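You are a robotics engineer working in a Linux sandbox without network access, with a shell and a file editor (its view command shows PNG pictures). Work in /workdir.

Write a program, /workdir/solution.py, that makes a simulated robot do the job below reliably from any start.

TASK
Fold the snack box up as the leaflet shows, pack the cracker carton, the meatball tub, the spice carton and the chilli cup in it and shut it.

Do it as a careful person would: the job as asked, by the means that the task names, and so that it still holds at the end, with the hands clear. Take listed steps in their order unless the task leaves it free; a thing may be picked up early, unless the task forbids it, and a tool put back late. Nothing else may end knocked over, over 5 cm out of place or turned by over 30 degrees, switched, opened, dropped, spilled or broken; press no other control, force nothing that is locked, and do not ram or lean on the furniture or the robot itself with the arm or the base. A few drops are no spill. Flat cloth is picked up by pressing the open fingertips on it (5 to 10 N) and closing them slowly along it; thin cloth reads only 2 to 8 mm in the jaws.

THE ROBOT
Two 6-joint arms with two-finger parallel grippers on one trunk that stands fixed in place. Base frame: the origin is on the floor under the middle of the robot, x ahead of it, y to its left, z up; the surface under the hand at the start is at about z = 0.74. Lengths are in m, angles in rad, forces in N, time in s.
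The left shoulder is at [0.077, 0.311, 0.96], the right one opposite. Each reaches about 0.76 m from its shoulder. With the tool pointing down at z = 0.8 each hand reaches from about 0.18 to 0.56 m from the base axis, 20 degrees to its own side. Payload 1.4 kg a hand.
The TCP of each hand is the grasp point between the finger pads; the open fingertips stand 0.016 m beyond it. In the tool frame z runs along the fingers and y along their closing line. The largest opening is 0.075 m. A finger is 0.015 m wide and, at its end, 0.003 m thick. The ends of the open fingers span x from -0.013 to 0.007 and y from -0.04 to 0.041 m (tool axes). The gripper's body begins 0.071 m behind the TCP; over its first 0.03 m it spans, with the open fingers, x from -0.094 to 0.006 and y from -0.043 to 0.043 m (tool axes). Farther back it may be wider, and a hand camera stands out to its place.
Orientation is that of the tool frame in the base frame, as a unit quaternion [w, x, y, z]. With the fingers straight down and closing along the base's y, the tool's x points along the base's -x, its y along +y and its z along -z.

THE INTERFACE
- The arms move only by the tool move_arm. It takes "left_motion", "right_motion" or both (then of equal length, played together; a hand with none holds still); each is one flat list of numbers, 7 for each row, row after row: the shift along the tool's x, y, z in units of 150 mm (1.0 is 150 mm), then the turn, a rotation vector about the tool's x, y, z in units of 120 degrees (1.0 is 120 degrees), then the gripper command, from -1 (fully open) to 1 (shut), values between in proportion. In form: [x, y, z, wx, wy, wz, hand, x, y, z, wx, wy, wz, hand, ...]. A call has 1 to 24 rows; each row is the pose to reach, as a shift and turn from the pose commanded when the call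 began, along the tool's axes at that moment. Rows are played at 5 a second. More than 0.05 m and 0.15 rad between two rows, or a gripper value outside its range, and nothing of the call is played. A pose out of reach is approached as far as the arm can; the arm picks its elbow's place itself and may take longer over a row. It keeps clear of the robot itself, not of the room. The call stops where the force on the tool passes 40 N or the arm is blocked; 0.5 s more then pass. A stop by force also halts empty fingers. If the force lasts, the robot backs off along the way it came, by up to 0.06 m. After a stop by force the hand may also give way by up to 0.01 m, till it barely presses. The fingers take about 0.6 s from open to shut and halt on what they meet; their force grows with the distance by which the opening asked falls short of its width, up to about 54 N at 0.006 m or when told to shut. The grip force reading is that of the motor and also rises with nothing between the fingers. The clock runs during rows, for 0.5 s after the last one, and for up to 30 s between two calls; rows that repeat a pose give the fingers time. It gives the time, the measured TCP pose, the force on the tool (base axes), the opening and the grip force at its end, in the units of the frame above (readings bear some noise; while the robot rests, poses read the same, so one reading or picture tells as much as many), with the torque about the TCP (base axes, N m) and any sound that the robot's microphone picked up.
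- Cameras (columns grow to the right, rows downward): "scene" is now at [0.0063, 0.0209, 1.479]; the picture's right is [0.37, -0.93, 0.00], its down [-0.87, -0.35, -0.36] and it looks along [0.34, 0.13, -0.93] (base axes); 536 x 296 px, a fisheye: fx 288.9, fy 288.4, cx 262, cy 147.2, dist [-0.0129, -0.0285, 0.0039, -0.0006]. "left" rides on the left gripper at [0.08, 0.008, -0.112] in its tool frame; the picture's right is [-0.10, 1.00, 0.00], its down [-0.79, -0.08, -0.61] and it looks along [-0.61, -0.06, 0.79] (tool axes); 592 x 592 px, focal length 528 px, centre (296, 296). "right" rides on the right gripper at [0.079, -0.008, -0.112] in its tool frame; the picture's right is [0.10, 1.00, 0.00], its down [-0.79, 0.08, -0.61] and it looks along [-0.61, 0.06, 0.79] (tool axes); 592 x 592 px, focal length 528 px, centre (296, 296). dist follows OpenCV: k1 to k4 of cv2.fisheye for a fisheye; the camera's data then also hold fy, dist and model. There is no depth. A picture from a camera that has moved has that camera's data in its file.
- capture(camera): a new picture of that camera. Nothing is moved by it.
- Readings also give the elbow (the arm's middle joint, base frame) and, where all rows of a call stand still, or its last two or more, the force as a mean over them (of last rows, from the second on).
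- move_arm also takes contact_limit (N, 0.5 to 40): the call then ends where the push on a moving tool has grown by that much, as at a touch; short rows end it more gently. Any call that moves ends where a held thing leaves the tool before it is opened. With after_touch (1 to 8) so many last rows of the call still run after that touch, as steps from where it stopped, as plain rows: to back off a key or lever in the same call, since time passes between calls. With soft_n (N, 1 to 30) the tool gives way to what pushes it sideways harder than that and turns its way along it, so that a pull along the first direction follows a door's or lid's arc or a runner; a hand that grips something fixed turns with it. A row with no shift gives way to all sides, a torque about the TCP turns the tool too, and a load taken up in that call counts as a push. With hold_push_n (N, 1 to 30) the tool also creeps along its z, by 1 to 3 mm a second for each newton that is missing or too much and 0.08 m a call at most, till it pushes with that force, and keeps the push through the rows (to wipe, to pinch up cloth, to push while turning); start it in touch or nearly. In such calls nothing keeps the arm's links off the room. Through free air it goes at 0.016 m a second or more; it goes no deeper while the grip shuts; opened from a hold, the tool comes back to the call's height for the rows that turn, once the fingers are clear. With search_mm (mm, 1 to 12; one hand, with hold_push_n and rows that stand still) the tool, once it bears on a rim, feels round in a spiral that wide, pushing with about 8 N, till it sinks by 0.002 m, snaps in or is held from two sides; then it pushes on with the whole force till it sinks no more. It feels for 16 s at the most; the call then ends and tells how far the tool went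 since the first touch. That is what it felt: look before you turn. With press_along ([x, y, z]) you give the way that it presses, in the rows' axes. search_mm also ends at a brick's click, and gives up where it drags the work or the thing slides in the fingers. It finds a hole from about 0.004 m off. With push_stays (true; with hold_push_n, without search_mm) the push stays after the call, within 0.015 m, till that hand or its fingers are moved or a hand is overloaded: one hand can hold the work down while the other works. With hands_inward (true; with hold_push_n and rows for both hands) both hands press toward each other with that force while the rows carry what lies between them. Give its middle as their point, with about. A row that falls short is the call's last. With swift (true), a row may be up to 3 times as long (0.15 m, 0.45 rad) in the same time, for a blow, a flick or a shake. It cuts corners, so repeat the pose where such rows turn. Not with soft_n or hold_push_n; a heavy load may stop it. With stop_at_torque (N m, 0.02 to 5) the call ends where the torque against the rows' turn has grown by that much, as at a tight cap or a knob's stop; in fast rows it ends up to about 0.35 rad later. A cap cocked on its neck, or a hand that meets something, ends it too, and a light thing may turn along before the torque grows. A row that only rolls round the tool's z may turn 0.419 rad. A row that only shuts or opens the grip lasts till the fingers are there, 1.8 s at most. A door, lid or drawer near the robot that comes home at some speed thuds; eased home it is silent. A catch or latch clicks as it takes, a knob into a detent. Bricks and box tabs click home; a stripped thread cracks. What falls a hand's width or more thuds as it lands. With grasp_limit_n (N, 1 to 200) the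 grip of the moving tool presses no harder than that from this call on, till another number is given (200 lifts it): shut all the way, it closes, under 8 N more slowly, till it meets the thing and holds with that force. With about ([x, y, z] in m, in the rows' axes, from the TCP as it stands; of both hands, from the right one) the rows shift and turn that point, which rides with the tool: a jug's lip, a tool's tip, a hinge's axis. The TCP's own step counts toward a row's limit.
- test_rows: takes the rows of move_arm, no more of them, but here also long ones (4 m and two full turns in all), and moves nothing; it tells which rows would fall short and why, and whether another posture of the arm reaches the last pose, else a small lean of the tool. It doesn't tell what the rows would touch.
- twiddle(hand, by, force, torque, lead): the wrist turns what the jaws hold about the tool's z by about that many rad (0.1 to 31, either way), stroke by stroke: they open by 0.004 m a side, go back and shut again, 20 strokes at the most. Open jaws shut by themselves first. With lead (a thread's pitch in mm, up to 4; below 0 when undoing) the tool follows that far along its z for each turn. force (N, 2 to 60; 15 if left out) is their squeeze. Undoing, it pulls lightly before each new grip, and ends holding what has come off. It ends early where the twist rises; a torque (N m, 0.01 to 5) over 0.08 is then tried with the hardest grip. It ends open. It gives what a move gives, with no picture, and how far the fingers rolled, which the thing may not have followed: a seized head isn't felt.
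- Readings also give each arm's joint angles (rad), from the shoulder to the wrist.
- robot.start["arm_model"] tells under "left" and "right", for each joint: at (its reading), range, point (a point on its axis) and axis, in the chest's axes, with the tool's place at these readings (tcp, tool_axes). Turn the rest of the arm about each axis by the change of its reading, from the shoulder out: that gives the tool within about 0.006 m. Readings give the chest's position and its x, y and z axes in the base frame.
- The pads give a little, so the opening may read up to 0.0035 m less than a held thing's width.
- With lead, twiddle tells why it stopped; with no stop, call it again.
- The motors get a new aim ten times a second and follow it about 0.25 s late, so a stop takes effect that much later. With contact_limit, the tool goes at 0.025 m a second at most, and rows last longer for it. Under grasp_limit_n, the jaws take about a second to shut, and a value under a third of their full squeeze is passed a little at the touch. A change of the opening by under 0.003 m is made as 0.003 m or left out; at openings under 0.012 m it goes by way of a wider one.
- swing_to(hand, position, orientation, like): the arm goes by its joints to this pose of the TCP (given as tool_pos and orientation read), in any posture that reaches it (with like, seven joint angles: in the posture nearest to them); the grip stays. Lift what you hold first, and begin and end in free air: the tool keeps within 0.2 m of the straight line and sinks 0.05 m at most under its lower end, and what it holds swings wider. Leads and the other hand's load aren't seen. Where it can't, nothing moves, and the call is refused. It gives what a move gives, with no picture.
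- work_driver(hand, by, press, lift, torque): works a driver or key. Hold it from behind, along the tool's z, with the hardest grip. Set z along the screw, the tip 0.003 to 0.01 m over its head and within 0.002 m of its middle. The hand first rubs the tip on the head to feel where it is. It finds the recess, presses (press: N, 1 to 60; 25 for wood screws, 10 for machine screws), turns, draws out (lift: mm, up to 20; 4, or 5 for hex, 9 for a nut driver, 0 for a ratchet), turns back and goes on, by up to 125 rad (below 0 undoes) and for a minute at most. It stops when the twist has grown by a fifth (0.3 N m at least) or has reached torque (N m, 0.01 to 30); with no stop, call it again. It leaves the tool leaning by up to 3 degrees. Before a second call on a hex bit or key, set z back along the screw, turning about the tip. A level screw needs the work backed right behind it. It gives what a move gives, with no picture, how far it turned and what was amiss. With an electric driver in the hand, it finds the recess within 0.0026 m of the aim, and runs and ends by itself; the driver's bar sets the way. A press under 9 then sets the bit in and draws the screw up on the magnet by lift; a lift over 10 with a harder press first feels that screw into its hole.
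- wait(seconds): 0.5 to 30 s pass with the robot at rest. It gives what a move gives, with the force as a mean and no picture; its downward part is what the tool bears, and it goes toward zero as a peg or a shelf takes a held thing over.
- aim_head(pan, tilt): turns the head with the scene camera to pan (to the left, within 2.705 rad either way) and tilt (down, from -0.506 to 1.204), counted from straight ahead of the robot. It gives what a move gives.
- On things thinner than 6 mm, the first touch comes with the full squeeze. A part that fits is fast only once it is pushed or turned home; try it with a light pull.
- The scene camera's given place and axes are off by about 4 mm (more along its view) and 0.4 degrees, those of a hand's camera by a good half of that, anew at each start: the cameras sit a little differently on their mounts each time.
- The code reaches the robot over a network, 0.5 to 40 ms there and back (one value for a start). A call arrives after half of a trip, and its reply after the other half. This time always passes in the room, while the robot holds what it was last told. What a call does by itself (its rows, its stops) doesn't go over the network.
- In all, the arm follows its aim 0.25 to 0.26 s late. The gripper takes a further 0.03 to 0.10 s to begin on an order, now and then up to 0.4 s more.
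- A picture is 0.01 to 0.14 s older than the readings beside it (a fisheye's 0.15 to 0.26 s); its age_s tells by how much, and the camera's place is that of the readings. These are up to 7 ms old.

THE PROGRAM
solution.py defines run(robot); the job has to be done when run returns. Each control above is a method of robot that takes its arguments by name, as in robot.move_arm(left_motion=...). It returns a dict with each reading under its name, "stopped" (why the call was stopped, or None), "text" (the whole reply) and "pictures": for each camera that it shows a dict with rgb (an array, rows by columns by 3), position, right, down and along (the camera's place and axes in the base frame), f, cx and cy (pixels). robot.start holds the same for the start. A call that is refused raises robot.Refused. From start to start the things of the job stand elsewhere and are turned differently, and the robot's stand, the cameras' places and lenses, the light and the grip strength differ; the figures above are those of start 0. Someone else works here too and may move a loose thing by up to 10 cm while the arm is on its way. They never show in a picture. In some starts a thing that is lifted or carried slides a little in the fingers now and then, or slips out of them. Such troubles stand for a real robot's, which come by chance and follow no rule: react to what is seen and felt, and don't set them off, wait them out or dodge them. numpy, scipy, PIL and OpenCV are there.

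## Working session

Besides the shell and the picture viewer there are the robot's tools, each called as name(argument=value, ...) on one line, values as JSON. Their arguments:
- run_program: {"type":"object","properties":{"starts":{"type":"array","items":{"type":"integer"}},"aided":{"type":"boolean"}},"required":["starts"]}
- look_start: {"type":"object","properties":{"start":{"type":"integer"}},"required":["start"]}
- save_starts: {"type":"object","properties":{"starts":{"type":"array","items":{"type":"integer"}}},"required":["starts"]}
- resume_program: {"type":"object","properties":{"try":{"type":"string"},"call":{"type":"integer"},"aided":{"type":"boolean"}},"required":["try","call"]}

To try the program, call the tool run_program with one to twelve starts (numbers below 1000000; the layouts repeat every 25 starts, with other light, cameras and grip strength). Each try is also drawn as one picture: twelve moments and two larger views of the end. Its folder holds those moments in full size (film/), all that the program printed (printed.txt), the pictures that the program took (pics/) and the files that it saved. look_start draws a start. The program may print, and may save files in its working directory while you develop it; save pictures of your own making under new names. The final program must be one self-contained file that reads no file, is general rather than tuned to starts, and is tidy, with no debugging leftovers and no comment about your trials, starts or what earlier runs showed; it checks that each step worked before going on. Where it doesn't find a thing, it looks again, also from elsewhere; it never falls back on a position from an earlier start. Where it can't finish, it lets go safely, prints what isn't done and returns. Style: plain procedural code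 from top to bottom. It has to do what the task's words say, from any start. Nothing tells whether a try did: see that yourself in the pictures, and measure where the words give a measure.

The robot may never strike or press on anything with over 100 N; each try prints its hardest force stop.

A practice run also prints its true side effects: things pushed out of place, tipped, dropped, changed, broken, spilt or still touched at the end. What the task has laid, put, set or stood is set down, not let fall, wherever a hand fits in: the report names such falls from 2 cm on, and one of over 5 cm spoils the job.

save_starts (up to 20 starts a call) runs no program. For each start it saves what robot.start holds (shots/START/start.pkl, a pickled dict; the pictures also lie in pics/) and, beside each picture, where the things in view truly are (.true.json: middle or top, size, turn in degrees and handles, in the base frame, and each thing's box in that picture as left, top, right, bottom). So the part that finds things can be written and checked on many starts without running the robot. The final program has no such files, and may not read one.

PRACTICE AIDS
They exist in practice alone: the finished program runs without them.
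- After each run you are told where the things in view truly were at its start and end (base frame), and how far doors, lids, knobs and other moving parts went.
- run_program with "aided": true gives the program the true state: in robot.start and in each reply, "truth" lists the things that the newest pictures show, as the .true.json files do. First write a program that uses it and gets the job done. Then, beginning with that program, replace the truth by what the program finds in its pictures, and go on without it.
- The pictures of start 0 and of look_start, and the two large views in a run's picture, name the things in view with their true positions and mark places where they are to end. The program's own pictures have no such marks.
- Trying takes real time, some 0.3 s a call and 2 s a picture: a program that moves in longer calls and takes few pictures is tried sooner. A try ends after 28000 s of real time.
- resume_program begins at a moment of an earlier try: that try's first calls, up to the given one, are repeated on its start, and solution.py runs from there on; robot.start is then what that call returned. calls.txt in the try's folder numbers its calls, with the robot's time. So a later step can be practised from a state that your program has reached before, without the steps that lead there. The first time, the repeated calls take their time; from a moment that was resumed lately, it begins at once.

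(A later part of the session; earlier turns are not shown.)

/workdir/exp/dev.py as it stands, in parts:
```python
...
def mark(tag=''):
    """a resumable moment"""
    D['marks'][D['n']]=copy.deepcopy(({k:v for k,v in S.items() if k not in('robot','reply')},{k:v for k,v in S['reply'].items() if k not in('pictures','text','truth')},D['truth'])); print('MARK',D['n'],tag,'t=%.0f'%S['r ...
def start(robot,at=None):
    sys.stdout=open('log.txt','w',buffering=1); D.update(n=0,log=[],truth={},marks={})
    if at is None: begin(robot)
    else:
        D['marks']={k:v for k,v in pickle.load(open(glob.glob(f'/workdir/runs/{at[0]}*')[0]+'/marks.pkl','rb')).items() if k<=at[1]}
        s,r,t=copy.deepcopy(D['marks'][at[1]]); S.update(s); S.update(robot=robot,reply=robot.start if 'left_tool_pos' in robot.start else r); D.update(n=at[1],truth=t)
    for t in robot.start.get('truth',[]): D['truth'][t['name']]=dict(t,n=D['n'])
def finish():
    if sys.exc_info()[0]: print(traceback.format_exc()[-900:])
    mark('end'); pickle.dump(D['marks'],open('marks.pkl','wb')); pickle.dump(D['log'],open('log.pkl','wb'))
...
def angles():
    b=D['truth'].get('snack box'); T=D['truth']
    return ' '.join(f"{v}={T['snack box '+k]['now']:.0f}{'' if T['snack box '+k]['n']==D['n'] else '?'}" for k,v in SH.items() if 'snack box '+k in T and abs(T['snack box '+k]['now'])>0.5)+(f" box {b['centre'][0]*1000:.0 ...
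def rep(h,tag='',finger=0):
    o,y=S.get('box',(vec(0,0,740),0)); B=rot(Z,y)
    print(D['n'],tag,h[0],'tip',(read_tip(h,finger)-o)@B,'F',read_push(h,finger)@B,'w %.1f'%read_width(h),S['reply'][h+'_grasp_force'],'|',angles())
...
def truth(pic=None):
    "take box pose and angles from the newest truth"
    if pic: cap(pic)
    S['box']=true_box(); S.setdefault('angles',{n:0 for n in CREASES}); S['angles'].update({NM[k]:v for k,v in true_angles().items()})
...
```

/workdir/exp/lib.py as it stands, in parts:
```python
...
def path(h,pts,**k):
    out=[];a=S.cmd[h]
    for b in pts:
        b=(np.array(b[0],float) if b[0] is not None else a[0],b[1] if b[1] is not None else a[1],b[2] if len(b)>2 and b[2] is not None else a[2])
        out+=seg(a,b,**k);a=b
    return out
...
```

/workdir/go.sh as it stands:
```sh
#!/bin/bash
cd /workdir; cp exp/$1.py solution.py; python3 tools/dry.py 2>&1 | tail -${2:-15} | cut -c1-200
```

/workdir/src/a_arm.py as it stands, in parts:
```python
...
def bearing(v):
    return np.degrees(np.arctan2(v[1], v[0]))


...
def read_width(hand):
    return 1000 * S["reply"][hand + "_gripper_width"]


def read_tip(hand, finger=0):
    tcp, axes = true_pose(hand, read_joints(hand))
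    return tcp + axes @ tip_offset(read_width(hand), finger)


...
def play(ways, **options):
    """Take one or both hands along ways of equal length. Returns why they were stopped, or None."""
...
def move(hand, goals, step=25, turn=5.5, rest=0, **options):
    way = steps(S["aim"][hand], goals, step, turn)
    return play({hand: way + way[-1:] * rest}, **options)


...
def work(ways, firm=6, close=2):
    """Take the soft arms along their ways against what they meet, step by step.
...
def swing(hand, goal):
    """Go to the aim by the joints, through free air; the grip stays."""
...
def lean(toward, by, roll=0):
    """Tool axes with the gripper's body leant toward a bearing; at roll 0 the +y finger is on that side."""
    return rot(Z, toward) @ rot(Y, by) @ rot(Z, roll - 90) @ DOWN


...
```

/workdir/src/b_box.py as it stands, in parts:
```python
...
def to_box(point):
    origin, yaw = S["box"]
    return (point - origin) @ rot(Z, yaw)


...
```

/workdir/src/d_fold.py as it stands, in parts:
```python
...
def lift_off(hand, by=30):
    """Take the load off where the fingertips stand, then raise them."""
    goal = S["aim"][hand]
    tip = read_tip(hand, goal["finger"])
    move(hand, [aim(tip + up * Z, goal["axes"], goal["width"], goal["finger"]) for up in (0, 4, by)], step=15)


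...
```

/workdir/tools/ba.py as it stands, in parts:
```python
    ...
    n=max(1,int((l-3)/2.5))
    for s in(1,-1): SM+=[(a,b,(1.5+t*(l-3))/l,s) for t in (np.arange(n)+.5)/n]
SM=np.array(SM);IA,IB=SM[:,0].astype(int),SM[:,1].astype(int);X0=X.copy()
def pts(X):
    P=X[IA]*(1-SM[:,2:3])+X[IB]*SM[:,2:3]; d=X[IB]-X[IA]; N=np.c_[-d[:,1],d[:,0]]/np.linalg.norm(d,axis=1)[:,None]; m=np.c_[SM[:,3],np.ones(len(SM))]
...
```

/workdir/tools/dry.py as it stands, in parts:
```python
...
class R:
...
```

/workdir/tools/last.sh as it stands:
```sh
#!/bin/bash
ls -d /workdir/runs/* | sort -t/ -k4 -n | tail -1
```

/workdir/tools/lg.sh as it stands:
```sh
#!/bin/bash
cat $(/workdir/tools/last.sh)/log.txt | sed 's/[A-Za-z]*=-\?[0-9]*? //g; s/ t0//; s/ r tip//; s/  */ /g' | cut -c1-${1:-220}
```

```bash
cd /workdir && cat exp/f2.py; grep -l "def stroke" exp/*.py; for r in 029 030 033 034 035 036; do echo == $r; head -30 runs/${r}*/log.txt | sed 's/[A-Za-z]*=-\?[0-9]*? //g; s/ t0//; s/ r tip//; s/  */ /g' | cut -c1-130 | head -16; done
```

```text
import sys; sys.path.insert(0,'/workdir/exp')
from dev import *
def stroke(h,name,along,s=15,amax=40,Fd=20,N=15,sq=8,inc=(8,16,24,32,40)):
    parent,crease,out,outline=PANELS[name]; out=vec(*out,0); az=bearing(out); th=S['angles'][name]
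    L=(np.array(outline)@out[:2]).max(); hinge=vec(*crease,0)@out
    if name=='inner wall': L=183.5; hinge=WALL_Y; th+=S['angles']['wall top']
    L-=hinge
    pt=lambda u,z:out*(hinge+u)+np.cross(Z,out)*along+z*Z
    roll=max((0,180),key=lambda r:min(spare(h,at(pt(-s,2),lean(az,-a,r),64,-1 if r==0 else 1)) for a in(0,amax))); f=-1 if roll==0 else 1
    R=lambda a:lean(az,-a,roll); w=s+L*np.cos(np.radians(th))
    move(h,[at(pt(w-s+9,20),R(-6),w+2,-f)],grasp_limit_n=N)
    move(h,[at(pt(w-s+9,-1),R(-6),w+2,-f),at(pt(w-s+9,0),R(-6),w+2,-f,(0,0,-3)),at(pt(w-s,0),R(-6),w+2,-f,-3*Z-2*out)],step=5); rep(h,'edge',-f)
    u=to_box(read_tip(h,-f))@out-hinge-(w+2)
    move(h,[at(pt(u,2),R(-1.8),w+2,f,(0,0,-4)),at(pt(u,2),R(-4),w+2,f,(0,0,-Fd))]); rep(h,'in',f)
    move(h,[at(pt(u+1,2),R(-4),w,f,(0,0,-Fd),sq)],rest=2); rep(h,'shut',f)
    w=read_width(h); a0=-4
    for a in inc:
        move(h,[at(pt(u+1,2),R(a),w-3*a/40,f,(0,0,-Fd),sq)],turn=5); rep(h,a,f)
        if S['reply'][h+'_grasp_force']<4: break
    t=to_box(read_tip(h,f))*[1,1,0]
    move(h,[at(t+2*Z,R(a),w+3,f,(0,0,-6)),at(t+2*Z,R(a),w+8,f),at(t+25*Z,R(a),w+8,f)],step=15); rep(h,'rest',f); truth()
def run(robot):
    start(robot,('027',17)); h='right'
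    try:
        truth('scene')
        move(h,[at([0,-200,40],lean(180,5,-90),0)]); press(h,(0,-200),lean(180,5,-90),7)
        swing('left',at([0,110,60],lean(110,35,-90))); press('left',(0,110),lean(110,35,-90),7)
        for o,y in(((390,-225),15),((390,-240),0)):
            slide(HANDS,vec(*o,740),y); rep('left'); rep(h)
        lift_off('left'); lift_off(h); swing('left',PARK['left']); truth('scene'); print(angles()); mark('placed')
        for name,along in(('far side',0),('near side',0),('inner wall',0),('flap',0)):
            print(name); 
            for k in range(2):
                if k==0:
                    out=vec(*PANELS[name][2],0); az=bearing(out); p=on_panel(name,[*PANELS[name][1],0])+80*Z
                    swing(h,max((at(p,lean(az,0,r),0) for r in(0,180)),key=lambda g:spare(h,g)))
                stroke(h,name,along)
    finally: finish()
exp/f2.py
exp/f3.py
exp/ops.py
== 029
far side 8 22
35 in [76.8 2. -1.6] F [ -0.5 0.1 -20.9] w 67.5 0.3 | box 386 -235 1 y0
36 shut [84.4 1.8 -1.7] F [ 0.1 -0.1 -18.1] w 57.1 7.1 | box 387 -235 0 y0
37 10 [82.9 4.3 -1.4] F [ -0.4 -0.3 -18.1] w 41.5 0.1 | box 386 -235 0 y0
rest box 385 -235 1 y0
inner wall 8 22
42 in [ -0.8 120.6 -1.5] F [ 0.2 -1. -20.2] w 71.6 0.1 | box 385 -235 1 y0
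43 shut [ -0.4 125. -0.6] F [ 0.6 -0.4 -18.8] w 63.8 10.0 | box 385 -231 1 y0
44 10 [ -0. 121.9 -0.4] F [ 0.1 -0.5 -20. ] w 62.8 5.4 | WT=9 IW=8 box 385 -231 1 y0
45 20 [ 0.1 124.4 -0.4] F [ -0.1 -1.4 -17.8] w 57.1 8.9 | WT=14 IW=14 box 385 -232 1 y0
46 30 [ -0.6 124.9 0. ] F [ -0.3 -1.8 -16.7] w 47.3 0.1 | WT=4 IW=-1 box 385 -234 1 y0
rest WT=4 IW=-1 box 385 -234 1 y0
50 in [ -1.3 120.4 -1.4] F [ 0.3 -1. -20.3] w 71.4 0.1 | WT=4 IW=-1 box 385 -234 1 y0
51 shut [ -1. 124.9 -0.6] F [ 0.6 -0.4 -18.5] w 63.4 10.3 | WT=4 IW=-1 box 385 -230 1 y0
52 10 [ -0.4 121.5 -0.6] F [ 0.1 -0.6 -19.8] w 62.5 4.9 | WT=14 IW=6 box 385 -230 1 y0
53 20 [ -0.7 122.7 -0.3] F [ 0. -1. -18.6] w 59.4 5.3 | WT=19 IW=11 box 385 -230 1 y0
== 030
35 in [78.3 -3.2 -1.7] F [ -0.6 0.2 -20.9] w 67.5 0.0 | box 386 -235 1 y0
36 shut [87.4 -1.5 -1.7] F [ 0.1 0. -19.6] w 55.2 9.2 | box 389 -235 0 y0
37 15 [80.2 -1.9 -3.2] F [ -1.4 -0.8 -19.1] w 54.0 9.6 | Sf=23 box 389 -234 0 y0
 >> 38 stops so far: 1
 >> 38 stopped in row 5 (right hand): the arm was blocked (hand on something outside); the commanded pose is now the measured one
38 28 [91.2 -0.4 4.3] F [0. 0. 0.] w 38.5 0.1 | Sf=8 box 386 -235 1 y0
 >> 39 stops so far: 1
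rest Sf=8 box 384 -235 0 y0
MARK 39 scooped t=56
 >> 40 stops so far: 1
 >> 41 stops so far: 1
 >> 42 stops so far: 1
 >> 43 stops so far: 1
 >> 44 stops so far: 1
 >> 45 stops so far: 1
 >> 46 stops so far: 1
== 033
46 in [70.7 -3.2 -0.2] F [ -0. 0.3 -10.4] w 73.6 0.1 | Sf=8 box 384 -235 1 y0
48 shut [73.8 -1.8 0.3] F [ -0.3 0.1 -10.5] w 66.5 7.2 | Sf=9 box 385 -235 0 y0
50 8 [74.5 -2.2 0.8] F [ -0.2 0.2 -11.2] w 62.7 5.9 | Sf=20 box 384 -235 0 y0
52 15 [74.6 -2.4 1. ] F [ -0.2 0.4 -11.3] w 59.1 4.7 | Sf=24 box 381 -236 0 y0
54 22 [75.5 -3.2 0.7] F [ -0.4 0.3 -10.6] w 47.3 0.0 | Sf=9 box 379 -236 0 y0
56 29 [76.5 -3.1 0.8] F [ -0.4 0.3 -10.7] w 36.4 0.0 | Sf=9 box 380 -236 0 y0
58 36 [76.7 -2.6 0.1] F [-1.3 -0.1 -9.3] w 25.5 0.0 | Sf=9 box 380 -236 0 y0
60 42 [75.3 -2.7 -0.8] F [ -0.6 0.3 -10.8] w 13.0 0.0 | Sf=9 box 380 -236 0 y0
MARK 61 end t=73
== 034
far side 180 {'wait': 2}
35 in [76. 0.7 0.1] F [ -0.3 0.1 -12.7] w 69.8 0.0 | box 386 -235 1 y0
36 up [81.8 3.2 0.8] F [ -1.9 -0.2 -10.1] w 50.5 0.0 | box 387 -235 0 y0
rest box 385 -235 1 y0
inner wall 0 {'wait': 1}
41 in [ -1.1 107.9 1.4] F [ 0.4 -0.4 -13.5] w 73.8 0.0 | box 386 -239 1 y0
42 up [ 0.3 115.7 1.6] F [ -0.5 -0.3 -11. ] w 54.4 0.0 | box 386 -241 1 y0
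rest box 386 -240 1 y0
flap 180 {'wait': 1, 'N': 20}
47 in [ -1.7 -266.7 -0.4] F [ 0.3 0.7 -12.8] w 62.8 0.1 | box 386 -240 1 y0
48 up [ -0.1 -273.1 1.1] F [ -0.3 1. -11.1] w 42.0 0.0 | box 386 -237 1 y0
rest box 386 -237 1 y0
far wing 0 {'wait': 2, 'Fd': 10}
53 in [ 70. -219.2 0.4] F [-0.6 -0.3 -8. ] w 61.9 0.0 | box 386 -237 1 y0
54 up [ 77.6 -221.9 1.8] F [-1.5 0.2 -7.2] w 42.8 0.1 | box 385 -237 1 y0
rest box 385 -237 1 y0
== 035
 >> 35 stopped in row 7 (left hand): the arm was blocked (hand on something outside); the commanded pose is now the measured one
37 edge [117.3 29.3 -1.2] F [-6.6 0.4 -3.8] w 62.5 3.2 | box 366 -238 1 y0
38 8 [80.4 27.3 0.8] F [-5.3 0.6 0. ] w 62.4 1.8 | box 329 -243 0 y1
39 16 [59.3 24.4 2.6] F [-3.3 1. -0. ] w 62.2 0.8 | Sf=2 box 307 -243 1 y0
40 24 [40.1 24.3 8. ] F [-1.8 0.6 -0.3] w 61.9 0.1 | Sf=1 box 302 -243 1 y0
41 34 [29.8 23.2 12.1] F [-1. 0.6 -1.6] w 61.9 0.0 | Sf=1 box 302 -243 1 y0
53 miss 8.0 [102.1 26.8 40.3] F [-0.5 -0.3 -0.6] w 61.9 0.0 | Sf=1 box 307 -243 1 y-1
63 miss 3.6 [59.1 28.2 25.8] F [ 0. -0.2 0. ] w 61.9 0.2 | Sf=1 box 307 -243 1 y-1
rest Sf=1 box 307 -243 1 y-1
MARK 67 far t=78
Traceback (most recent call last):
 File "solution.py", line 10, in run
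 swing('left',PARK['left'])
 ~~~~~^^^^^^^^^^^^^^^^^^^^^
 File "/workdir/src/a_arm.py", line 285, in swing
 call("swing_to", hand=hand, position=(tcp / 1000).tolist(), orientation=[float(w), float(x), float(y), float(z)])
== 036
35 l tip [-77.2 52.1 0.4] F [ 0.7 0.1 -19. ] w 0.0 33.1 | box 386 -235 0 y0
37 edge [141.9 29.5 -0.9] F [-1.9 0.4 -3.4] w 62.2 0.7 | box 386 -235 0 y0
 >> 38 stopped in row 2 (right hand): the arm was blocked (hand on something outside); the commanded pose is now the measured one
38 push [143.5 29.4 0.8] F [0. 0. 0.] w 61.9 0.1 | box 388 -235 1 y0
39 9 [136.9 30.1 4.7] F [-7.4 0.2 -0. ] w 62.8 3.8 | Sf=5 box 386 -235 1 y0
40 18 [134.7 28. 10.1] F [-8.4 -0.2 1.6] w 62.8 4.5 | Sn=1 Sf=8 box 385 -236 2 y-1 t1
41 27 [134.2 27.6 13.8] F [-8.6 -0.2 1. ] w 63.0 5.2 | Sn=1 Sf=10 box 385 -236 3 y-1 t1
42 36 [130. 25.5 18. ] F [-8.9 -0.1 1.4] w 63.0 4.9 | Sn=2 Sf=10 FW=1 BW=1 box 381 -237 4 y-2 t2
rest Sn=1 box 380 -236 0 y-2
MARK 45 far t=64
50 l tip [45.8 62.8 0.7] F [ 0.2 -0.2 -15. ] w 0.0 33.2 | Sn=1 box 379 -236 0 y-2
52 edge [-149.1 -20.3 1.6] F [ 3. 0.8 -7.1] w 61.6 0.0 | Sn=1 box 379 -236 0 y-2
 >> 53 stopped in row 2 (left hand): the arm was blocked (hand on something outside); the commanded pose is now the measured one
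53 push [-140.6 -21.8 0.8] F [0. 0. 0.] w 61.9 0.1 | Sn=1 box 381 -236 1 y-2
 >> 54 stopped in row 6 (left hand): the arm was blocked (hand on something outside); the commanded pose is now the measured one
54 10 [-142. -24.7 5.6] F [0. 0. 0.] w 61.9 0.0 | box 382 -237 0 y-1
```

```bash
cd /workdir && cat >> exp/ops.py <<'EOF'

def tip_up(h,inner,outer,out,roll,grip,Fd,tilts,first=0.5,w=74,slack=4):
    "inner finger on the card, outer one beyond the edge; shut and tip the hand over the inner fingertip"
    az=bearing(out); f=-1 if roll==0 else 1; R=lambda a:lean(az,-a,roll)
    w=min(74,(outer-inner)@out+slack); g=at(inner+23*Z,R(first),w,f)
    if np.linalg.norm(g['tip']-S['aim'][h]['tip'])>90: swing(h,dict(g,tip=g['tip']+40*Z))
    move(h,[g],rest=2,grasp_limit_n=grip)
    move(h,[at(inner+3*Z,R(first),w,f),at(inner,R(first),w,f,(0,0,-min(6,Fd)))],step=7); rep(h,'down',f)
    mid=to_box(read_tip(h)); mid[2]=inner[2]; w=(outer-inner)@out
    move(h,[at(mid,R(first),w,0,(0,0,-min(6,Fd)),w)],rest=5); rep(h,'shut',f)
    for a in tilts:
        p=to_box(read_tip(h,f)); p[2]=inner[2]; w=read_width(h)
        move(h,[at(p,R(a),w,f,(0,0,-Fd),w+5)],turn=4); rep(h,a,f)
        if S['reply'][h+'_grasp_force']<2.5 or read_width(h)<w-12: break
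    t=to_box(read_tip(h,f)); t[2]=2; w=read_width(h)
    move(h,[at(t,R(a),w+3,f,(0,0,-min(6,Fd))),at(t,R(a),min(74,w+8),f),at(t+30*Z,R(a),min(74,w+8),f),at(t+50*Z,R(0),min(74,w+8),f)],step=15); print('rest',angles()); truth()
EOF
cat > exp/g8.py <<'EOF'
import sys; sys.path.insert(0,'/workdir/exp')
from ops import *
def run(robot):
    start(robot,('028',30)); h='right'
    try:
        truth('scene')
        for s,roll in((1,0),(-1,180)):
            out=s*X
            for k in range(2):
                tip_up(h,vec(s*72,-108,2),vec(s*138.4,-108,2),out,roll,6,18,(4,9,14,20))
                if S['angles'][('far' if s>0 else 'near')+' back ear']>8: break
            tip_up(h,vec(s*91,-108,2),vec(s*138.4,-108,2),out,roll,20,5,(10,20,30,40),slack=6)
            mark()
    finally: finish()
EOF
./go.sh g8 5
```

```text
call 53 ['run:10'] row 0 right body 3 .. row 4 right body -5
call 58 ['run:10'] row 0 right body 3 .. row 4 right body -5
```

resume_program(try="runs/028_start4", call=30, aided=true)

```text
start 4: the program ran to its end; ended at 101 s after 36 calls; force stops 0; side effects: none; picture: runs/046_start4/film.png
truly, at the start (base frame, m): snack box middle [0.392, -0.187, 0.741], turned -180.0 degrees; cracker carton middle [0.344, 0.103, 0.761], turned 144.0 degrees; snack box inside top [0.392, -0.189, 0.743], turned -180.0 degrees; meatball tub middle [0.513, 0.233, 0.762], turned 144.0 degrees; spice carton middle [0.437, 0.128, 0.76], turned 144.0 degrees; chilli cup middle [0.414, 0.225, 0.761], turned 144.0 degrees; snack box right front ear middle [0.275, -0.08, 0.741], turned to -0.0 degrees (shut 90.0, open 0.0); snack box right side middle [0.275, -0.187, 0.741], turned to 0.0 degrees (shut 90.0, open 0.0); goods board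 middle [0.426, 0.173, 0.746], turned 144.0 degrees; snack box front wall middle [0.391, -0.081, 0.741], turned to -0.0 degrees (shut 90.0, open 0.0); snack box wall top middle [0.391, -0.053, 0.741], turned to -0.0 degrees (shut 90.0, open 0.0); snack box inner wall middle [0.391, -0.025, 0.741], turned to -0.0 degrees (shut 90.0, open 0.0); snack box right back ear middle [0.276, -0.293, 0.741], turned to 0.0 degrees (shut 90.0, open 0.0); snack box back wall middle [0.392, -0.293, 0.741], turned to -0.0 degrees (shut 90.0, open 0.0); snack box left front ear middle [0.507, -0.079, 0.741], turned to -0.0 degrees (shut 90.0, open 0.0); snack box left side middle [0.508, -0.186, 0.741], turned to 0.0 degrees (shut 90.0, open 0.0)
truly, at the end (base frame, m): snack box middle [0.386, -0.237, 0.742], turned -179.0 degrees; cracker carton middle [0.344, 0.103, 0.761], turned 144.0 degrees; snack box inside top [0.386, -0.239, 0.743], turned -179.0 degrees; meatball tub middle [0.513, 0.233, 0.762], turned 144.0 degrees; spice carton middle [0.437, 0.128, 0.76], turned 144.0 degrees; chilli cup middle [0.414, 0.225, 0.761], turned 144.0 degrees; snack box right back ear middle [0.271, -0.344, 0.742], turned to 0.0 degrees (shut 90.0, open 0.0); snack box right lid wing middle [0.282, -0.449, 0.742], turned to 0.1 degrees (shut 90.0, open 0.0); snack box right side middle [0.269, -0.238, 0.742], turned to -0.0 degrees (shut 90.0, open 0.0); snack box back wall middle [0.387, -0.343, 0.742], turned to 0.0 degrees (shut 90.0, open 0.0); snack box lid middle [0.388, -0.444, 0.741], turned to 0.0 degrees (shut 90.0, open 0.0); snack box right front ear middle [0.268, -0.131, 0.742], turned to 0.0 degrees (shut 90.0, open 0.0); snack box lid flap middle [0.389, -0.541, 0.742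], turned to 0.0 degrees (shut 90.0, open 0.0); snack box left back ear middle [0.503, -0.341, 0.742], turned to 0.0 degrees (shut 90.0, open 0.0); snack box front wall middle [0.384, -0.131, 0.742], turned to -0.0 degrees (shut 90.0, open 0.0); snack box left lid wing middle [0.494, -0.446, 0.742], turned to 0.1 degrees (shut 90.0, open 0.0)
truly, parts that move: snack box right front ear turns from 90 (shut) to 0 (open) degrees: -0 at the start, -0 to -0 on the way, 0 at the end; snack box right side turns from 90 (shut) to 0 (open) degrees: 0 at the start, 0 to 0 on the way, -0 at the end; snack box front wall turns from 90 (shut) to 0 (open) degrees: -0 at the start, -0 to -0 on the way, -0 at the end; snack box wall top turns from 90 (shut) to 0 (open) degrees: -0 at the start, -0 to -0 on the way, -0 at the end; snack box inner wall turns from 90 (shut) to 0 (open) degrees: -0 at the start, -0 to -0 on the way, -0 at the end; snack box right back ear turns from 90 (shut) to 0 (open) degrees: 0 at the start, 0 to 0 on the way, 0 at the end; snack box back wall turns from 90 (shut) to 0 (open) degrees: -0 at the start, -0 to -0 on the way, 0 at the end; snack box left front ear turns from 90 (shut) to 0 (open) degrees: -0 at the start, -0 to -0 on the way, 0 at the end
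```

```bash
cd /workdir && tools/lg.sh 300
```

```text
34 down [ 69.7 -109.3 0.7] F [ 0.1 0.1 -5.2] w 70.1 0.0 | box 386 -235 1 y0
35 shut [ 78. -108.4 1.5] F [-0.4 -0.2 -5.3] w 46.6 0.8 | box 387 -235 1 y0
36 4 [ 80.9 -109.1 -0.8] F [ 0.9 0.2 -16.8] w 22.1 0.1 | box 388 -235 1 y0
rest box 388 -235 1 y0
39 down [ 70.7 -108.6 0.7] F [-0. 0.1 -5.4] w 70.8 0.0 | box 388 -235 1 y0
40 shut [ 92.4 -109. 1.7] F [-0.1 -0. -5.4] w 19.6 0.1 | box 390 -234 1 y1
41 4 [ 91.3 -110.5 -0.9] F [ 0.2 0.2 -16.8] w 10.0 0.0 | box 390 -235 1 y1
rest box 389 -234 1 y1
44 down [ 89.1 -110.3 0.7] F [-0.1 0.2 -4.2] w 53.4 0.2 | box 389 -234 1 y1
45 shut [ 102. -109.7 1.8] F [ 0. -0.1 -5.3] w 23.4 0.0 | box 390 -234 1 y1
46 10 [ 107.4 -109.6 2.2] F [ 0.8 0.1 -5.1] w 0.0 29.6 | box 394 -235 1 y1
rest box 393 -235 1 y1
MARK 47 t=70
50 down [ -74.9 -107. 1.9] F [ 0.3 0. -6.4] w 70.6 0.1 | box 393 -235 1 y1
51 shut [ -86.2 -107.3 2.7] F [ 0.4 0.1 -6.1] w 46.8 0.0 | box 393 -235 1 y1
52 4 [ -91.6 -107.9 1. ] F [ -1. -0.4 -16. ] w 31.0 0.4 | box 391 -235 1 y1
rest box 390 -235 1 y1
55 down [ -76.1 -107.3 2.2] F [ 0.4 0.1 -6.8] w 70.3 0.0 | box 390 -235 1 y1
56 shut [ -86.9 -107.2 3. ] F [ 0.3 0. -5.9] w 47.7 0.4 | box 391 -235 1 y1
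57 4 [ -92.2 -107.4 1.2] F [ -0.9 -0.3 -16.5] w 33.1 0.4 | box 390 -236 1 y1
rest box 389 -236 1 y1
60 down [ -94.5 -107.4 2. ] F [ 0.2 0. -5.2] w 52.9 0.0 | box 389 -236 1 y1
61 shut [-118.3 -107.4 2.9] F [-0. -0. -5.2] w 5.0 0.1 | box 388 -236 1 y1
62 10 [-122.2 -108.7 2.7] F [ 0.2 0.5 -6. ] w 0.0 23.7 | box 386 -237 1 y1
63 20 [-122.1 -108.2 2.2] F [-0. -0.2 -4.6] w 0.0 23.6 | box 386 -237 1 y1
64 30 [-121.5 -108.2 2.7] F [-0.2 0.1 -5.6] w 0.0 23.5 | box 386 -237 1 y1
65 40 [-121. -108.2 2.7] F [-0.4 0. -5.7] w 0.0 23.5 | box 386 -237 1 y1
rest box 386 -237 1 y1
MARK 66 t=101
MARK 66 end t=101
```

```bash
cd /workdir && sed -i 's/tilts,first=0.5,/tilts,first=-3.5,/' exp/ops.py && sed -i 's/(4,9,14,20)/(0,6,12,18)/; s/(10,20,30,40),slack=6)/(10,20,30,40),slack=6,first=0)/' exp/g8.py && ./go.sh g8 3
```

```text
call 58 ['run:10'] row 0 right body -6 .. row 2 right body -11
call 59 ['run:10'] row 0 right body -17 .. row 5 right body -1
call 62 ['run:12'] row 0 right body 3 .. row 5 right body 3
```

resume_program(try="runs/028_start4", call=30, aided=true)

```text
start 4: the program ran to its end; ended at 112 s after 48 calls; force stops 0; side effects: none; picture: runs/047_start4/film.png
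truly, at the start (base frame, m): snack box middle [0.392, -0.187, 0.741], turned -180.0 degrees; cracker carton middle [0.344, 0.103, 0.761], turned 144.0 degrees; snack box inside top [0.392, -0.189, 0.743], turned -180.0 degrees; meatball tub middle [0.513, 0.233, 0.762], turned 144.0 degrees; spice carton middle [0.437, 0.128, 0.76], turned 144.0 degrees; chilli cup middle [0.414, 0.225, 0.761], turned 144.0 degrees; snack box right front ear middle [0.275, -0.08, 0.741], turned to -0.0 degrees (shut 90.0, open 0.0); snack box right side middle [0.275, -0.187, 0.741], turned to 0.0 degrees (shut 90.0, open 0.0); goods board middle [0.426, 0.173, 0.746], turned 144.0 degrees; snack box front wall middle [0.391, -0.081, 0.741], turned to -0.0 degrees (shut 90.0, open 0.0); snack box wall top middle [0.391, -0.053, 0.741], turned to -0.0 degrees (shut 90.0, open 0.0); snack box inner wall middle [0.391, -0.025, 0.741], turned to -0.0 degrees (shut 90.0, open 0.0); snack box right back ear middle [0.276, -0.293, 0.741], turned to 0.0 degrees (shut 90.0, open 0.0); snack box back wall middle [0.392, -0.293, 0.741], turned to -0.0 degrees (shut 90.0, open 0.0); snack box left front ear middle [0.507, -0.079, 0.741], turned to -0.0 degrees (shut 90.0, open 0.0); snack box left side middle [0.508, -0.186, 0.741], turned to 0.0 degrees (shut 90.0, open 0.0)
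truly, at the end (base frame, m): snack box middle [0.374, -0.242, 0.742], turned 179.0 degrees; cracker carton middle [0.344, 0.103, 0.761], turned 144.0 degrees; snack box inside top [0.374, -0.244, 0.743], turned 179.0 degrees; meatball tub middle [0.513, 0.233, 0.762], turned 144.0 degrees; spice carton middle [0.437, 0.128, 0.76], turned 144.0 degrees; chilli cup middle [0.414, 0.225, 0.761], turned 144.0 degrees; snack box right back ear middle [0.256, -0.345, 0.742], turned to 0.0 degrees (shut 90.0, open 0.0); snack box right side middle [0.258, -0.239, 0.742], turned to 0.1 degrees (shut 90.0, open 0.0); snack box right lid wing middle [0.263, -0.45, 0.742], turned to 0.1 degrees (shut 90.0, open 0.0); snack box back wall middle [0.372, -0.348, 0.742], turned to 0.0 degrees (shut 90.0, open 0.0); snack box lid middle [0.369, -0.449, 0.742], turned to -0.0 degrees (shut 90.0, open 0.0); snack box right front ear middle [0.261, -0.132, 0.742], turned to 0.5 degrees (shut 90.0, open 0.0); snack box lid flap middle [0.367, -0.546, 0.742], turned to 0.3 degrees (shut 90.0, open 0.0); snack box left back ear middle [0.486, -0.351, 0.749], turned to -0.7 degrees (shut 90.0, open 0.0); snack box front wall middle [0.377, -0.136, 0.742], turned to -0.0 degrees (shut 90.0, open 0.0); snack box left lid wing middle [0.475, -0.455, 0.742], turned to 0.4 degrees (shut 90.0, open 0.0)
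truly, parts that move: snack box right front ear turns from 90 (shut) to 0 (open) degrees: -0 at the start, -0 to 1 on the way, 0.5 at the end; snack box right side turns from 90 (shut) to 0 (open) degrees: 0 at the start, 0 to 16.3 on the way, 0.1 at the end; snack box front wall turns from 90 (shut) to 0 (open) degrees: -0 at the start, -0.1 to 0.6 on the way, -0 at the end; snack box wall top turns from 90 (shut) to 0 (open) degrees: -0 at the start, -0 to -0 on the way, -0 at the end; snack box inner wall turns from 90 (shut) to 0 (open) degrees: -0 at the start, -0 to -0 on the way, -0 at the end; snack box right back ear turns from 90 (shut) to 0 (open) degrees: 0 at the start, -0.6 to 10.2 on the way, 0 at the end; snack box back wall turns from 90 (shut) to 0 (open) degrees: -0 at the start, -0.3 to 0.2 on the way, 0 at the end; snack box left front ear turns from 90 (shut) to 0 (open) degrees: -0 at the start, -0.5 to -0 on the way, -0.5 at the end
```

```bash
cd /workdir && tools/lg.sh 300
```

```text
34 down [ 72.8 -108.1 1.7] F [-0.2 -0.2 -5.3] w 69.9 0.0 | box 386 -235 1 y0
35 shut [ 87.2 -109.3 1.1] F [-0.9 0. -5.2] w 47.4 1.6 | box 383 -235 1 y0
36 0 [ 90.3 -112. -3.6] F [ -0.5 -0. -15.2] w 42.9 8.3 | Sf=1 box 382 -235 1 y0
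37 6 [ 89.2 -112.5 -3.8] F [ -0.8 -0.2 -14.9] w 42.8 8.4 | Sf=6 box 382 -235 1 y0
38 12 [ 87.5 -112.3 -3.5] F [ -0.8 -0.2 -15.6] w 42.8 7.7 | Sf=12 box 382 -235 1 y0
39 18 [ 86.4 -112.5 -3.3] F [ -1.6 -0.3 -14.7] w 42.8 7.4 | Sf=19 Ebf=-1 box 382 -234 1 y0
rest Sf=5 box 375 -235 1 y0
42 down [ 71.5 -108.4 2.3] F [-0. -0. -5.8] w 70.5 0.1 | Sf=5 box 375 -235 1 y0
43 shut [ 86.7 -110.8 1.5] F [-0.8 0.1 -5.2] w 42.9 6.8 | Sf=5 Ebf=1 FW=1 box 369 -234 1 y-1
44 0 [ 86. -112.2 -3.6] F [ -0.5 -0.1 -15.3] w 42.9 6.9 | Sf=6 FW=1 box 368 -234 1 y-1
45 6 [ 85.2 -112.3 -3.5] F [ -0.8 -0.2 -15.2] w 42.8 7.3 | Sf=12 Ebf=-1 FW=1 box 368 -234 1 y-1
46 12 [ 83.3 -112.1 -3.1] F [ -0.9 -0.2 -15.2] w 42.8 6.2 | Sf=18 Ebf=-1 FW=1 box 368 -234 1 y-1
47 18 [ 82.7 -112.2 -3.1] F [ -1.8 -0.5 -14.2] w 42.8 6.0 | Sf=24 Ebf=-2 box 368 -234 1 y-1
rest Sf=8 box 361 -235 1 y0
50 down [ 87.3 -107.5 1.3] F [ 0.1 -0.2 -4.5] w 54.4 0.2 | Sf=8 box 361 -235 1 y0
51 shut [ 90.8 -108.3 0.7] F [-0.5 0.1 -3.6] w 42.4 16.6 | Sf=8 box 358 -235 1 y-1
52 10 [ 90.4 -109.6 1.1] F [ 0.1 0.2 -4.9] w 42.4 17.2 | Sf=17 Ebf=-1 box 358 -235 1 y-1
53 20 [ 89.7 -110. 1.3] F [ 0.2 0.2 -5. ] w 42.4 16.9 | Sf=27 Ebf=-2 box 357 -235 1 y-1
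54 30 [ 89.4 -109.7 1.5] F [-0.4 -0.1 -4.5] w 42.4 17.1 | Sf=37 Ebf=-3 box 357 -235 0 y-1
55 40 [ 89.3 -110.1 1.8] F [ 0.2 0.1 -5.2] w 42.4 16.4 | Sf=47 Ebf=-3 box 357 -235 1 y-1
rest Sf=20 Ebf=-1 box 358 -237 1 y0
MARK 56 t=79
59 down [ -75.6 -108.2 2.8] F [ 2. 1. -10.6] w 70.3 0.0 | Efn=1 Ebf=-1 box 358 -237 1 y0
60 shut [ -90.4 -107.8 3.4] F [ 1.1 0.4 -6.9] w 49.6 4.6 | Efn=1 Ebf=-1 box 357 -237 1 y-1
 >> 61 right hand out of reach, approached as far as the arm can: row 3 (row 3: the arm would meet the robot's body; short by 0.007 m and 0.035 rad)
61 0 [ -96.1 -107.9 1.9] F [ -0.1 0. -18.1] w 45.1 9.7 | Sn=2 Efn=1 Ebn=2 Ebf=-1 box 357 -237 1 y-1
62 6 [ -95. -107.9 1.8] F [ -0.7 -0.6 -15.1] w 45.1 8.5 | Sn=5 Efn=1 Ebn=4 Ebf=-1 box 357 -237 1 y-1
63 12 [ -93.7 -107.3 2.1] F [ -0.5 -0.8 -15.2] w 45.0 8.2 | Sn=9 Efn=1 Ebn=7 Ebf=-1 box 357 -237 1 y-1
64 18 [ -93.1 -107. 1.9] F [ -0.1 -0.7 -15.2] w 45.0 7.7 | Sn=13 Efn=1 Ebn=10 Ebf=-1 box 357 -237 1 y-1
rest Efn=1 Ebf=-1 box 358 -236 1 y-1
67 down [ -69.4 -108.6 6. ] F [ 1. 0.6 -10.8] w 70.5 0.0 | Efn=1 Ebf=-1 box 358 -236 1 y-1
68 shut [ -84.7 -107.5 3.4] F [ 0.8 0.1 -6.8] w 45.9 7.4 | Efn=1 Ebf=-1 box 364 -236 1 y0
69 0 [ -89.9 -108.6 -0.6] F [ -1.3 -0.5 -13.2] w 43.0 6.7 | Efn=1 Ebf=-1 box 365 -239 1 y-1
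70 6 [ -89.2 -108.5 -0.5] F [ -1.5 -1.3 -11.1] w 43.0 6.1 | Sn=4 Efn=1 Ebf=-1 box 365 -239 1 y-1
71 12 [ -87.4 -108.3 -0.5] F [ -0.8 -1.2 -12.1] w 42.9 6.5 | Sn=10 Efn=1 Ebn=-1 Ebf=-1 box 366 -239 1 y-1
72 18 [ -86.5 -108.5 -0.5] F [ -0.1 -1. -12.3] w 42.9 5.4 | Sn=16 Efn=1 Ebn=-1 Ebf=-1 box 366 -239 1 y-1
rest Sn=2 Ebf=-1 box 369 -241 1 y-1
75 down [ -91.9 -108.5 2.7] F [-0.9 -0.4 -3.7] w 52.8 0.1 | Sn=2 Ebf=-1 box 369 -241 1 y-1
76 shut [-104.6 -106.9 3.9] F [ 0.8 0.1 -7.8] w 29.8 10.1 | Sn=4 Ebf=-1 box 372 -242 1 y-1
77 10 [-111.7 -107.3 3.7] F [-0.8 -0.6 -2. ] w 11.1 0.1 | Ebf=-1 box 374 -243 1 y-1
rest Ebf=-1 box 374 -242 1 y-1
MARK 78 t=112
MARK 78 end t=112
```

```bash
cd /workdir
cat > exp/h1.py <<'EOF'
import sys; sys.path.insert(0,'/workdir/exp')
from ops import *
def tool(s,a): return lean(90-90*s,-a,90-90*s)
def hook(h,s,y=-104,top=50):
    o=s; i=-s; w=45.5
    g=at([s*144,y,22],tool(s,-4),w,o); swing(h,dict(g,tip=g['tip']+40*Z))
    move(h,[g],rest=2,grasp_limit_n=18)
    move(h,[at([s*144,y,1],tool(s,-4),w,o),at([s*144,y,0],tool(s,-4),w,o,(0,0,-3))],step=7); rep(h,'down',o)
    z=to_box(read_tip(h,o))[2]
    work({h:[at([s*135,y,z],tool(s,-4),w,o,(0,0,-3))]},firm=3); rep(h,'in',o)
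    p=to_box(read_tip(h)); p[2]=z
    move(h,[at(p,tool(s,0),w,0,(0,0,-13))],turn=2); rep(h,'flat',i)
    move(h,[at(p,tool(s,0),43,0,(0,0,-13),20)],rest=3); rep(h,'shut',i)
    p=to_box(read_tip(h,i)); p[2]=z
    for a in(10,25,40,top):
        move(h,[at(p,tool(s,a),43,i,(0,0,-8 if a<20 else -4),20)],turn=4); rep(h,a,i)
    move(h,[at(p,tool(s,25),43,i,(0,0,-2),20)],turn=5)
    move(h,[at(p+Z,tool(s,22),50,i),at(p+[-s*3,0,8],tool(s,22),56,i),at(p+[-s*15,0,45],tool(s,15),56,i)],step=10); print('rest',angles()); truth()
def squeeze(h,s,y=0,grip=9,Fd=17,top=48):
    i=-s; name='far side' if s>0 else 'near side'; th=S['angles'][name]; e=49*np.cos(np.radians(th)); u=min(25,69-e); x=91.5-u
    move(h,[at([s*x,y,60],tool(s,0),74,i)],rest=1,grasp_limit_n=grip)
    move(h,[at([s*x,y,5],tool(s,0),74,i),at([s*x,y,2],tool(s,0),74,i,(0,0,-Fd))],step=10); rep(h,'in',i)
    for a in(0,10,20,30,40,top):
        p=to_box(read_tip(h,i)); p[2]=2; w=min(read_width(h),u+e)
        move(h,[at(p,tool(s,a),w,i,(0,0,-Fd),w+5)],turn=4,rest=2 if a==0 else 0); rep(h,a,i)
    p=vec(s*89,y,5)
    move(h,[at(p,tool(s,top),2,i,(0,0,-1),10)],step=6,rest=3,grasp_limit_n=15); rep(h,'pinch',i)
    move(h,[at(p,tool(s,-8),2,i,(0,0,-1),10)]); rep(h,'back',i)
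    move(h,[at(p,tool(s,-8),20,0)],rest=1); move(h,[at(p+[s*10,0,65],tool(s,-5),30,0)]); print('rest',angles()); truth()
def run(robot):
    start(robot,('028',30)); h='right'
    try:
        truth('scene')
        hook(h,1); mark('far hooked'); squeeze(h,1); mark('far')
        hook(h,-1); mark('near hooked'); squeeze(h,-1)
    finally: finish()
EOF
./go.sh h1 12
```

```text
call 52 ['run:34', 'squeeze:25'] row 1 right body -3 .. row 3 right unreachable [ 0.2 -0.3  0.7] q=[-0.2  0.3  3.1 -0.5  1.6  1.4]
call 53 ['run:34', 'squeeze:25'] row 0 right unreachable [ 0.2 -0.3  0.7] q=[-0.2  0.4  3.2 -0.8  1.5  1.3] .. row 3 right unreachable [ 0.2 -0.3  0.7] q=[-0.8 -3.1  3.3  2.6  1.2  0.8]
call 54 ['run:34', 'squeeze:25'] row 0 right unreachable [ 0.1 -0.3  0.7] q=[-1.6  1.9  3.3 -2.2  1.1 -0.1] .. row 3 right unreachable [ 0.1 -0.3  0.7] q=[-2.7  0.8  3.  -0.2  1.3 -1.4]
call 55 ['run:34', 'squeeze:27'] row 0 right unreachable [ 0.1 -0.3  0.7] q=[-2.7  0.8  3.  -0.3  1.3 -1.3] .. row 23 right unreachable [ 0.3 -0.3  0.7] q=[ 0.   1.3  3.2 -2.   1.6  1.6]
call 56 ['run:34', 'squeeze:27'] row 0 right unreachable [ 0.3 -0.3  0.7] q=[ 0.   1.2  3.2 -1.9  1.6  1.6] .. row 12 right body 3
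call 77 ['run:35', 'squeeze:22'] row 8 right body 4 .. row 9 right body -5
call 78 ['run:35', 'squeeze:25'] row 0 right body -15 .. row 4 right body -20
call 79 ['run:35', 'squeeze:25'] row 0 right body -17 .. row 3 right body -19
call 80 ['run:35', 'squeeze:25'] row 0 right body -19 .. row 2 right body -15
call 81 ['run:35', 'squeeze:25'] row 0 right body -4
```

resume_program(try="runs/028_start4", call=30, aided=true)

```text
start 4: the program ran to its end; ended at 114 s after 53 calls; force stops 1, the hardest at 40 N; side effects: none; picture: runs/048_start4/film.png
truly, at the start (base frame, m): snack box middle [0.392, -0.187, 0.741], turned -180.0 degrees; cracker carton middle [0.344, 0.103, 0.761], turned 144.0 degrees; snack box inside top [0.392, -0.189, 0.743], turned -180.0 degrees; meatball tub middle [0.513, 0.233, 0.762], turned 144.0 degrees; spice carton middle [0.437, 0.128, 0.76], turned 144.0 degrees; chilli cup middle [0.414, 0.225, 0.761], turned 144.0 degrees; snack box right front ear middle [0.275, -0.08, 0.741], turned to -0.0 degrees (shut 90.0, open 0.0); snack box right side middle [0.275, -0.187, 0.741], turned to 0.0 degrees (shut 90.0, open 0.0); goods board middle [0.426, 0.173, 0.746], turned 144.0 degrees; snack box front wall middle [0.391, -0.081, 0.741], turned to -0.0 degrees (shut 90.0, open 0.0); snack box wall top middle [0.391, -0.053, 0.741], turned to -0.0 degrees (shut 90.0, open 0.0); snack box inner wall middle [0.391, -0.025, 0.741], turned to -0.0 degrees (shut 90.0, open 0.0); snack box right back ear middle [0.276, -0.293, 0.741], turned to 0.0 degrees (shut 90.0, open 0.0); snack box back wall middle [0.392, -0.293, 0.741], turned to -0.0 degrees (shut 90.0, open 0.0); snack box left front ear middle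 [0.507, -0.079, 0.741], turned to -0.0 degrees (shut 90.0, open 0.0); snack box left side middle [0.508, -0.186, 0.741], turned to 0.0 degrees (shut 90.0, open 0.0)
truly, at the end (base frame, m): snack box middle [0.391, -0.233, 0.742], turned -179.0 degrees; cracker carton middle [0.344, 0.103, 0.761], turned 144.0 degrees; snack box inside top [0.391, -0.235, 0.743], turned -179.0 degrees; meatball tub middle [0.513, 0.233, 0.762], turned 144.0 degrees; spice carton middle [0.437, 0.128, 0.76], turned 144.0 degrees; chilli cup middle [0.414, 0.225, 0.761], turned 144.0 degrees; snack box right side middle [0.275, -0.235, 0.742], turned to 0.0 degrees (shut 90.0, open 0.0); snack box right front ear middle [0.273, -0.128, 0.742], turned to 0.0 degrees (shut 90.0, open 0.0); snack box right back ear middle [0.277, -0.341, 0.742], turned to 0.0 degrees (shut 90.0, open 0.0); snack box front wall middle [0.389, -0.127, 0.742], turned to 0.0 degrees (shut 90.0, open 0.0); snack box back wall middle [0.393, -0.339, 0.742], turned to 0.0 degrees (shut 90.0, open 0.0); snack box wall top middle [0.388, -0.099, 0.742], turned to 0.1 degrees (shut 90.0, open 0.0); snack box inner wall middle [0.388, -0.071, 0.742], turned to -0.0 degrees (shut 90.0, open 0.0); snack box left side middle [0.507, -0.231, 0.742], turned to 0.0 degrees (shut 90.0, open 0.0); snack box right lid wing middle [0.289, -0.445, 0.742], turned to 0.0 degrees (shut 90.0, open 0.0); snack box lid middle [0.394, -0.44, 0.741], turned to -0.0 degrees (shut 90.0, open 0.0)
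truly, parts that move: snack box right front ear turns from 90 (shut) to 0 (open) degrees: -0 at the start, -0 to -0 on the way, 0 at the end; snack box right side turns from 90 (shut) to 0 (open) degrees: 0 at the start, 0 to 0 on the way, 0 at the end; snack box front wall turns from 90 (shut) to 0 (open) degrees: -0 at the start, -0 to 0.1 on the way, 0 at the end; snack box wall top turns from 90 (shut) to 0 (open) degrees: -0 at the start, -0 to 0.1 on the way, 0.1 at the end; snack box inner wall turns from 90 (shut) to 0 (open) degrees: -0 at the start, -0 to -0 on the way, -0 at the end; snack box right back ear turns from 90 (shut) to 0 (open) degrees: 0 at the start, 0 to 0 on the way, 0 at the end; snack box back wall turns from 90 (shut) to 0 (open) degrees: -0 at the start, -0 to -0 on the way, 0 at the end; snack box left front ear turns from 90 (shut) to 0 (open) degrees: -0 at the start, -0 to -0 on the way, 0 at the end
```

```bash
cd /workdir && tools/lg.sh 200
```

```text
34 down [ 141.7 -103.5 -1.4] F [ 0.2 -0. -2.7] w 45.1 0.0 | box 386 -235 1 y0
36 in [ 135.2 -103.9 -1.2] F [-0.8 0.1 -2.9] w 45.4 0.4 | box 384 -235 1 y0
37 flat [ 91.1 -106. -0.7] F [ -1.1 0.3 -12.9] w 45.1 0.1 | box 384 -235 1 y0
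38 shut [ 100.3 -105.7 -0.7] F [ -0.3 0.2 -14.1] w 25.0 5.1 | box 384 -235 1 y0
39 10 [ 100.5 -105. 1.1] F [ 1.8 0.3 -10.1] w 24.1 0.0 | box 384 -235 1 y0
40 25 [ 100.4 -104.4 3. ] F [ 3. 0.6 -7.3] w 24.1 0.0 | box 384 -235 1 y0
41 40 [ 101.4 -103.9 3.1] F [ 3.7 0.3 -7.1] w 23.8 0.1 | box 385 -235 1 y0
42 50 [ 102.2 -104.3 3.8] F [ 2.4 0.1 -5.4] w 23.8 0.1 | box 386 -235 1 y0
rest box 387 -235 1 y0
MARK 44 far hooked t=59
46 in [69. -0.8 -1.1] F [ -0.1 -0.2 -15.5] w 74.0 0.0 | box 387 -235 0 y0
47 0 [72.2 -1.8 -0.6] F [ 0.1 -0.4 -15.4] w 57.4 3.3 | box 388 -235 0 y0
48 10 [73.7 -1.1 -0.2] F [ 0.2 -0.6 -15.2] w 38.7 0.0 | box 389 -236 0 y0
49 20 [72.5 -0.7 -0.3] F [ 0.6 -0.2 -15.8] w 17.7 0.0 | box 390 -236 0 y0
50 30 [71.8 -1.5 -0.7] F [ -0.7 -0.2 -13.5] w 0.0 28.1 | box 391 -236 0 y0
51 40 [68.1 -0.1 -2.6] F [ -2.2 -0.9 -10.2] w 0.0 14.2 | box 389 -236 0 y0
 >> 52 stopped in row 2 (right hand): the arm was blocked (hand on something outside); the commanded pose is now the measured one
52 48 [75.3 0.3 8.6] F [0. 0. 0.] w 0.0 14.5 | box 388 -237 1 y0
53 pinch [90.2 -0.7 4.8] F [-2. -0.5 1.1] w 0.0 14.4 | box 392 -236 0 y-1
54 back [89.8 -0.2 1.8] F [ 0.3 0.5 -1.6] w 0.0 14.8 | box 392 -235 0 y-1
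rest box 395 -235 1 y-1
MARK 56 far t=77
59 down [-146. -104.6 -0.2] F [ 0.1 0. -3.5] w 45.9 0.0 | box 395 -235 1 y-1
63 in [-129.2 -105.4 -0.3] F [-0.7 0.3 -2.1] w 45.7 0.2 | box 403 -234 1 y0
64 flat [ -83.1 -106.1 1.2] F [ 2.1 0.7 -16.8] w 45.7 0.1 | box 403 -234 1 y0
65 shut [ -90.4 -106.4 1.2] F [ 1.6 0.7 -16.5] w 31.3 6.4 | box 403 -234 1 y0
66 10 [ -93.1 -105.8 2.2] F [-0.8 -0.2 -8.8] w 23.2 0.2 | box 402 -234 1 y0
67 25 [ -92.2 -105.7 3. ] F [-0.9 -0.3 -4.2] w 23.2 0.1 | box 402 -234 1 y0
68 40 [ -91.1 -105.9 3.4] F [-1. -0.3 -3.9] w 23.1 0.0 | box 402 -234 1 y0
69 50 [ -90.3 -105.7 3.5] F [-1. -0.2 -3.7] w 23.1 0.0 | box 402 -234 1 y0
rest box 401 -233 1 y0
MARK 71 near hooked t=96
 >> 73 stopped in row 8 (right hand): the force on the tool passed its limit at 40 N (the readings are from after the stop); the commanded pose is now the measured one
73 in [-74.4 -0.9 3.3] F [0. 0. 0.] w 74.0 0.1 | box 401 -233 1 y0
74 0 [-85.6 -2. 0.9] F [ -0.5 0. -17.3] w 47.9 3.1 | box 398 -233 0 y1
75 10 [-88.1 -4.1 1.4] F [ -1.1 0. -16. ] w 27.1 0.0 | box 396 -233 0 y1
76 20 [-88.8 -4.5 1.2] F [ -1.1 -0. -15.7] w 5.6 0.0 | box 394 -234 0 y1
77 30 [-88.2 -5.2 0.2] F [ -0.2 -0. -16.2] w 0.0 39.9 | box 392 -234 0 y1
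78 40 [-87.5 -5.1 -0.6] F [ 0.2 -0.2 -16.2] w 0.0 39.7 | box 392 -234 0 y1
79 48 [-87.3 -5.3 -1.4] F [ 0.6 -0.3 -15.8] w 0.0 40.1 | box 392 -234 0 y1
80 pinch [-95.1 -0.1 4.5] F [ 2.2 -0.7 1.3] w 0.0 40.1 | box 392 -234 1 y1
81 back [-93.6 -0.7 4. ] F [-0. 0.1 -0.1] w 0.0 40.2 | box 392 -234 1 y1
rest box 391 -233 1 y1
MARK 83 end t=114
```

```bash
cd /workdir && python3 - <<'EOF'
s=open('exp/h1.py').read()
a=s.index('def hook'); b=s.index('def squeeze')
s=s[:a]+'''def hook(h,s,y=-104,top=50):
    o=s; i=-s; w=66
    g=at([s*145,y,22],tool(s,-4),w,o); swing(h,dict(g,tip=g['tip']+40*Z))
    move(h,[g],rest=2,grasp_limit_n=7.5)
    move(h,[at([s*145,y,1],tool(s,-4),w,o),at([s*145,y,0],tool(s,-4),w,o,(0,0,-3))],step=7); rep(h,'down',o)
    z=to_box(read_tip(h,o))[2]
    work({h:[at([s*135,y,z],tool(s,-4),w,o,(0,0,-3))]},firm=3); rep(h,'in',o)
    p=to_box(read_tip(h,o)); p[2]=z
    way=[at(p,tool(s,-4),w,o,(0,0,-3),w)]+[at(p+[-s*(w-2.5*k),0,2],tool(s,a),w-2.5*k,i,(0,0,-F),w) for k,(a,F) in enumerate(((-3.5,2),(-2.7,5),(-1.9,9),(-1,12),(0,12),(1,12),(1,12),(1,12),(1,12),(1,12)))]
    play({h:way+way[-1:]*3}); rep(h,'shut',i)
    if not 41<read_width(h)<45: return
    p=to_box(read_tip(h,i)); p[2]=z
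    move(h,[at(p,tool(s,6),43,i,(0,0,-12),43)],turn=3); rep(h,6,i)
    for a in(12,25,40,top):
        move(h,[at(p,tool(s,a),43,i,(0,0,-10 if a<20 else -4),43)],turn=4,grasp_limit_n=16); rep(h,a,i)
    move(h,[at(p,tool(s,25),43,i,(0,0,-2),43)],turn=5)
    move(h,[at(p+Z,tool(s,22),50,i),at(p+[-s*3,0,8],tool(s,22),56,i),at(p+[-s*15,0,45],tool(s,15),56,i)],step=10); print('rest',angles()); truth()
    return True
'''+s[b:]
s=s.replace('''        hook(h,1); mark('far hooked'); squeeze(h,1); mark('far')
        hook(h,-1); mark('near hooked'); squeeze(h,-1)''','''        for s in(1,-1):
            if hook(h,s): mark('hooked'); squeeze(h,s); mark('up')
            else: lift_off(h,50); truth()''')
open('exp/h1.py','w').write(s)
EOF
./go.sh h1 3
```

```text
call 49 ['run:39', 'lift_off:16'] row 0 right body -3 .. row 6 right body 1
```

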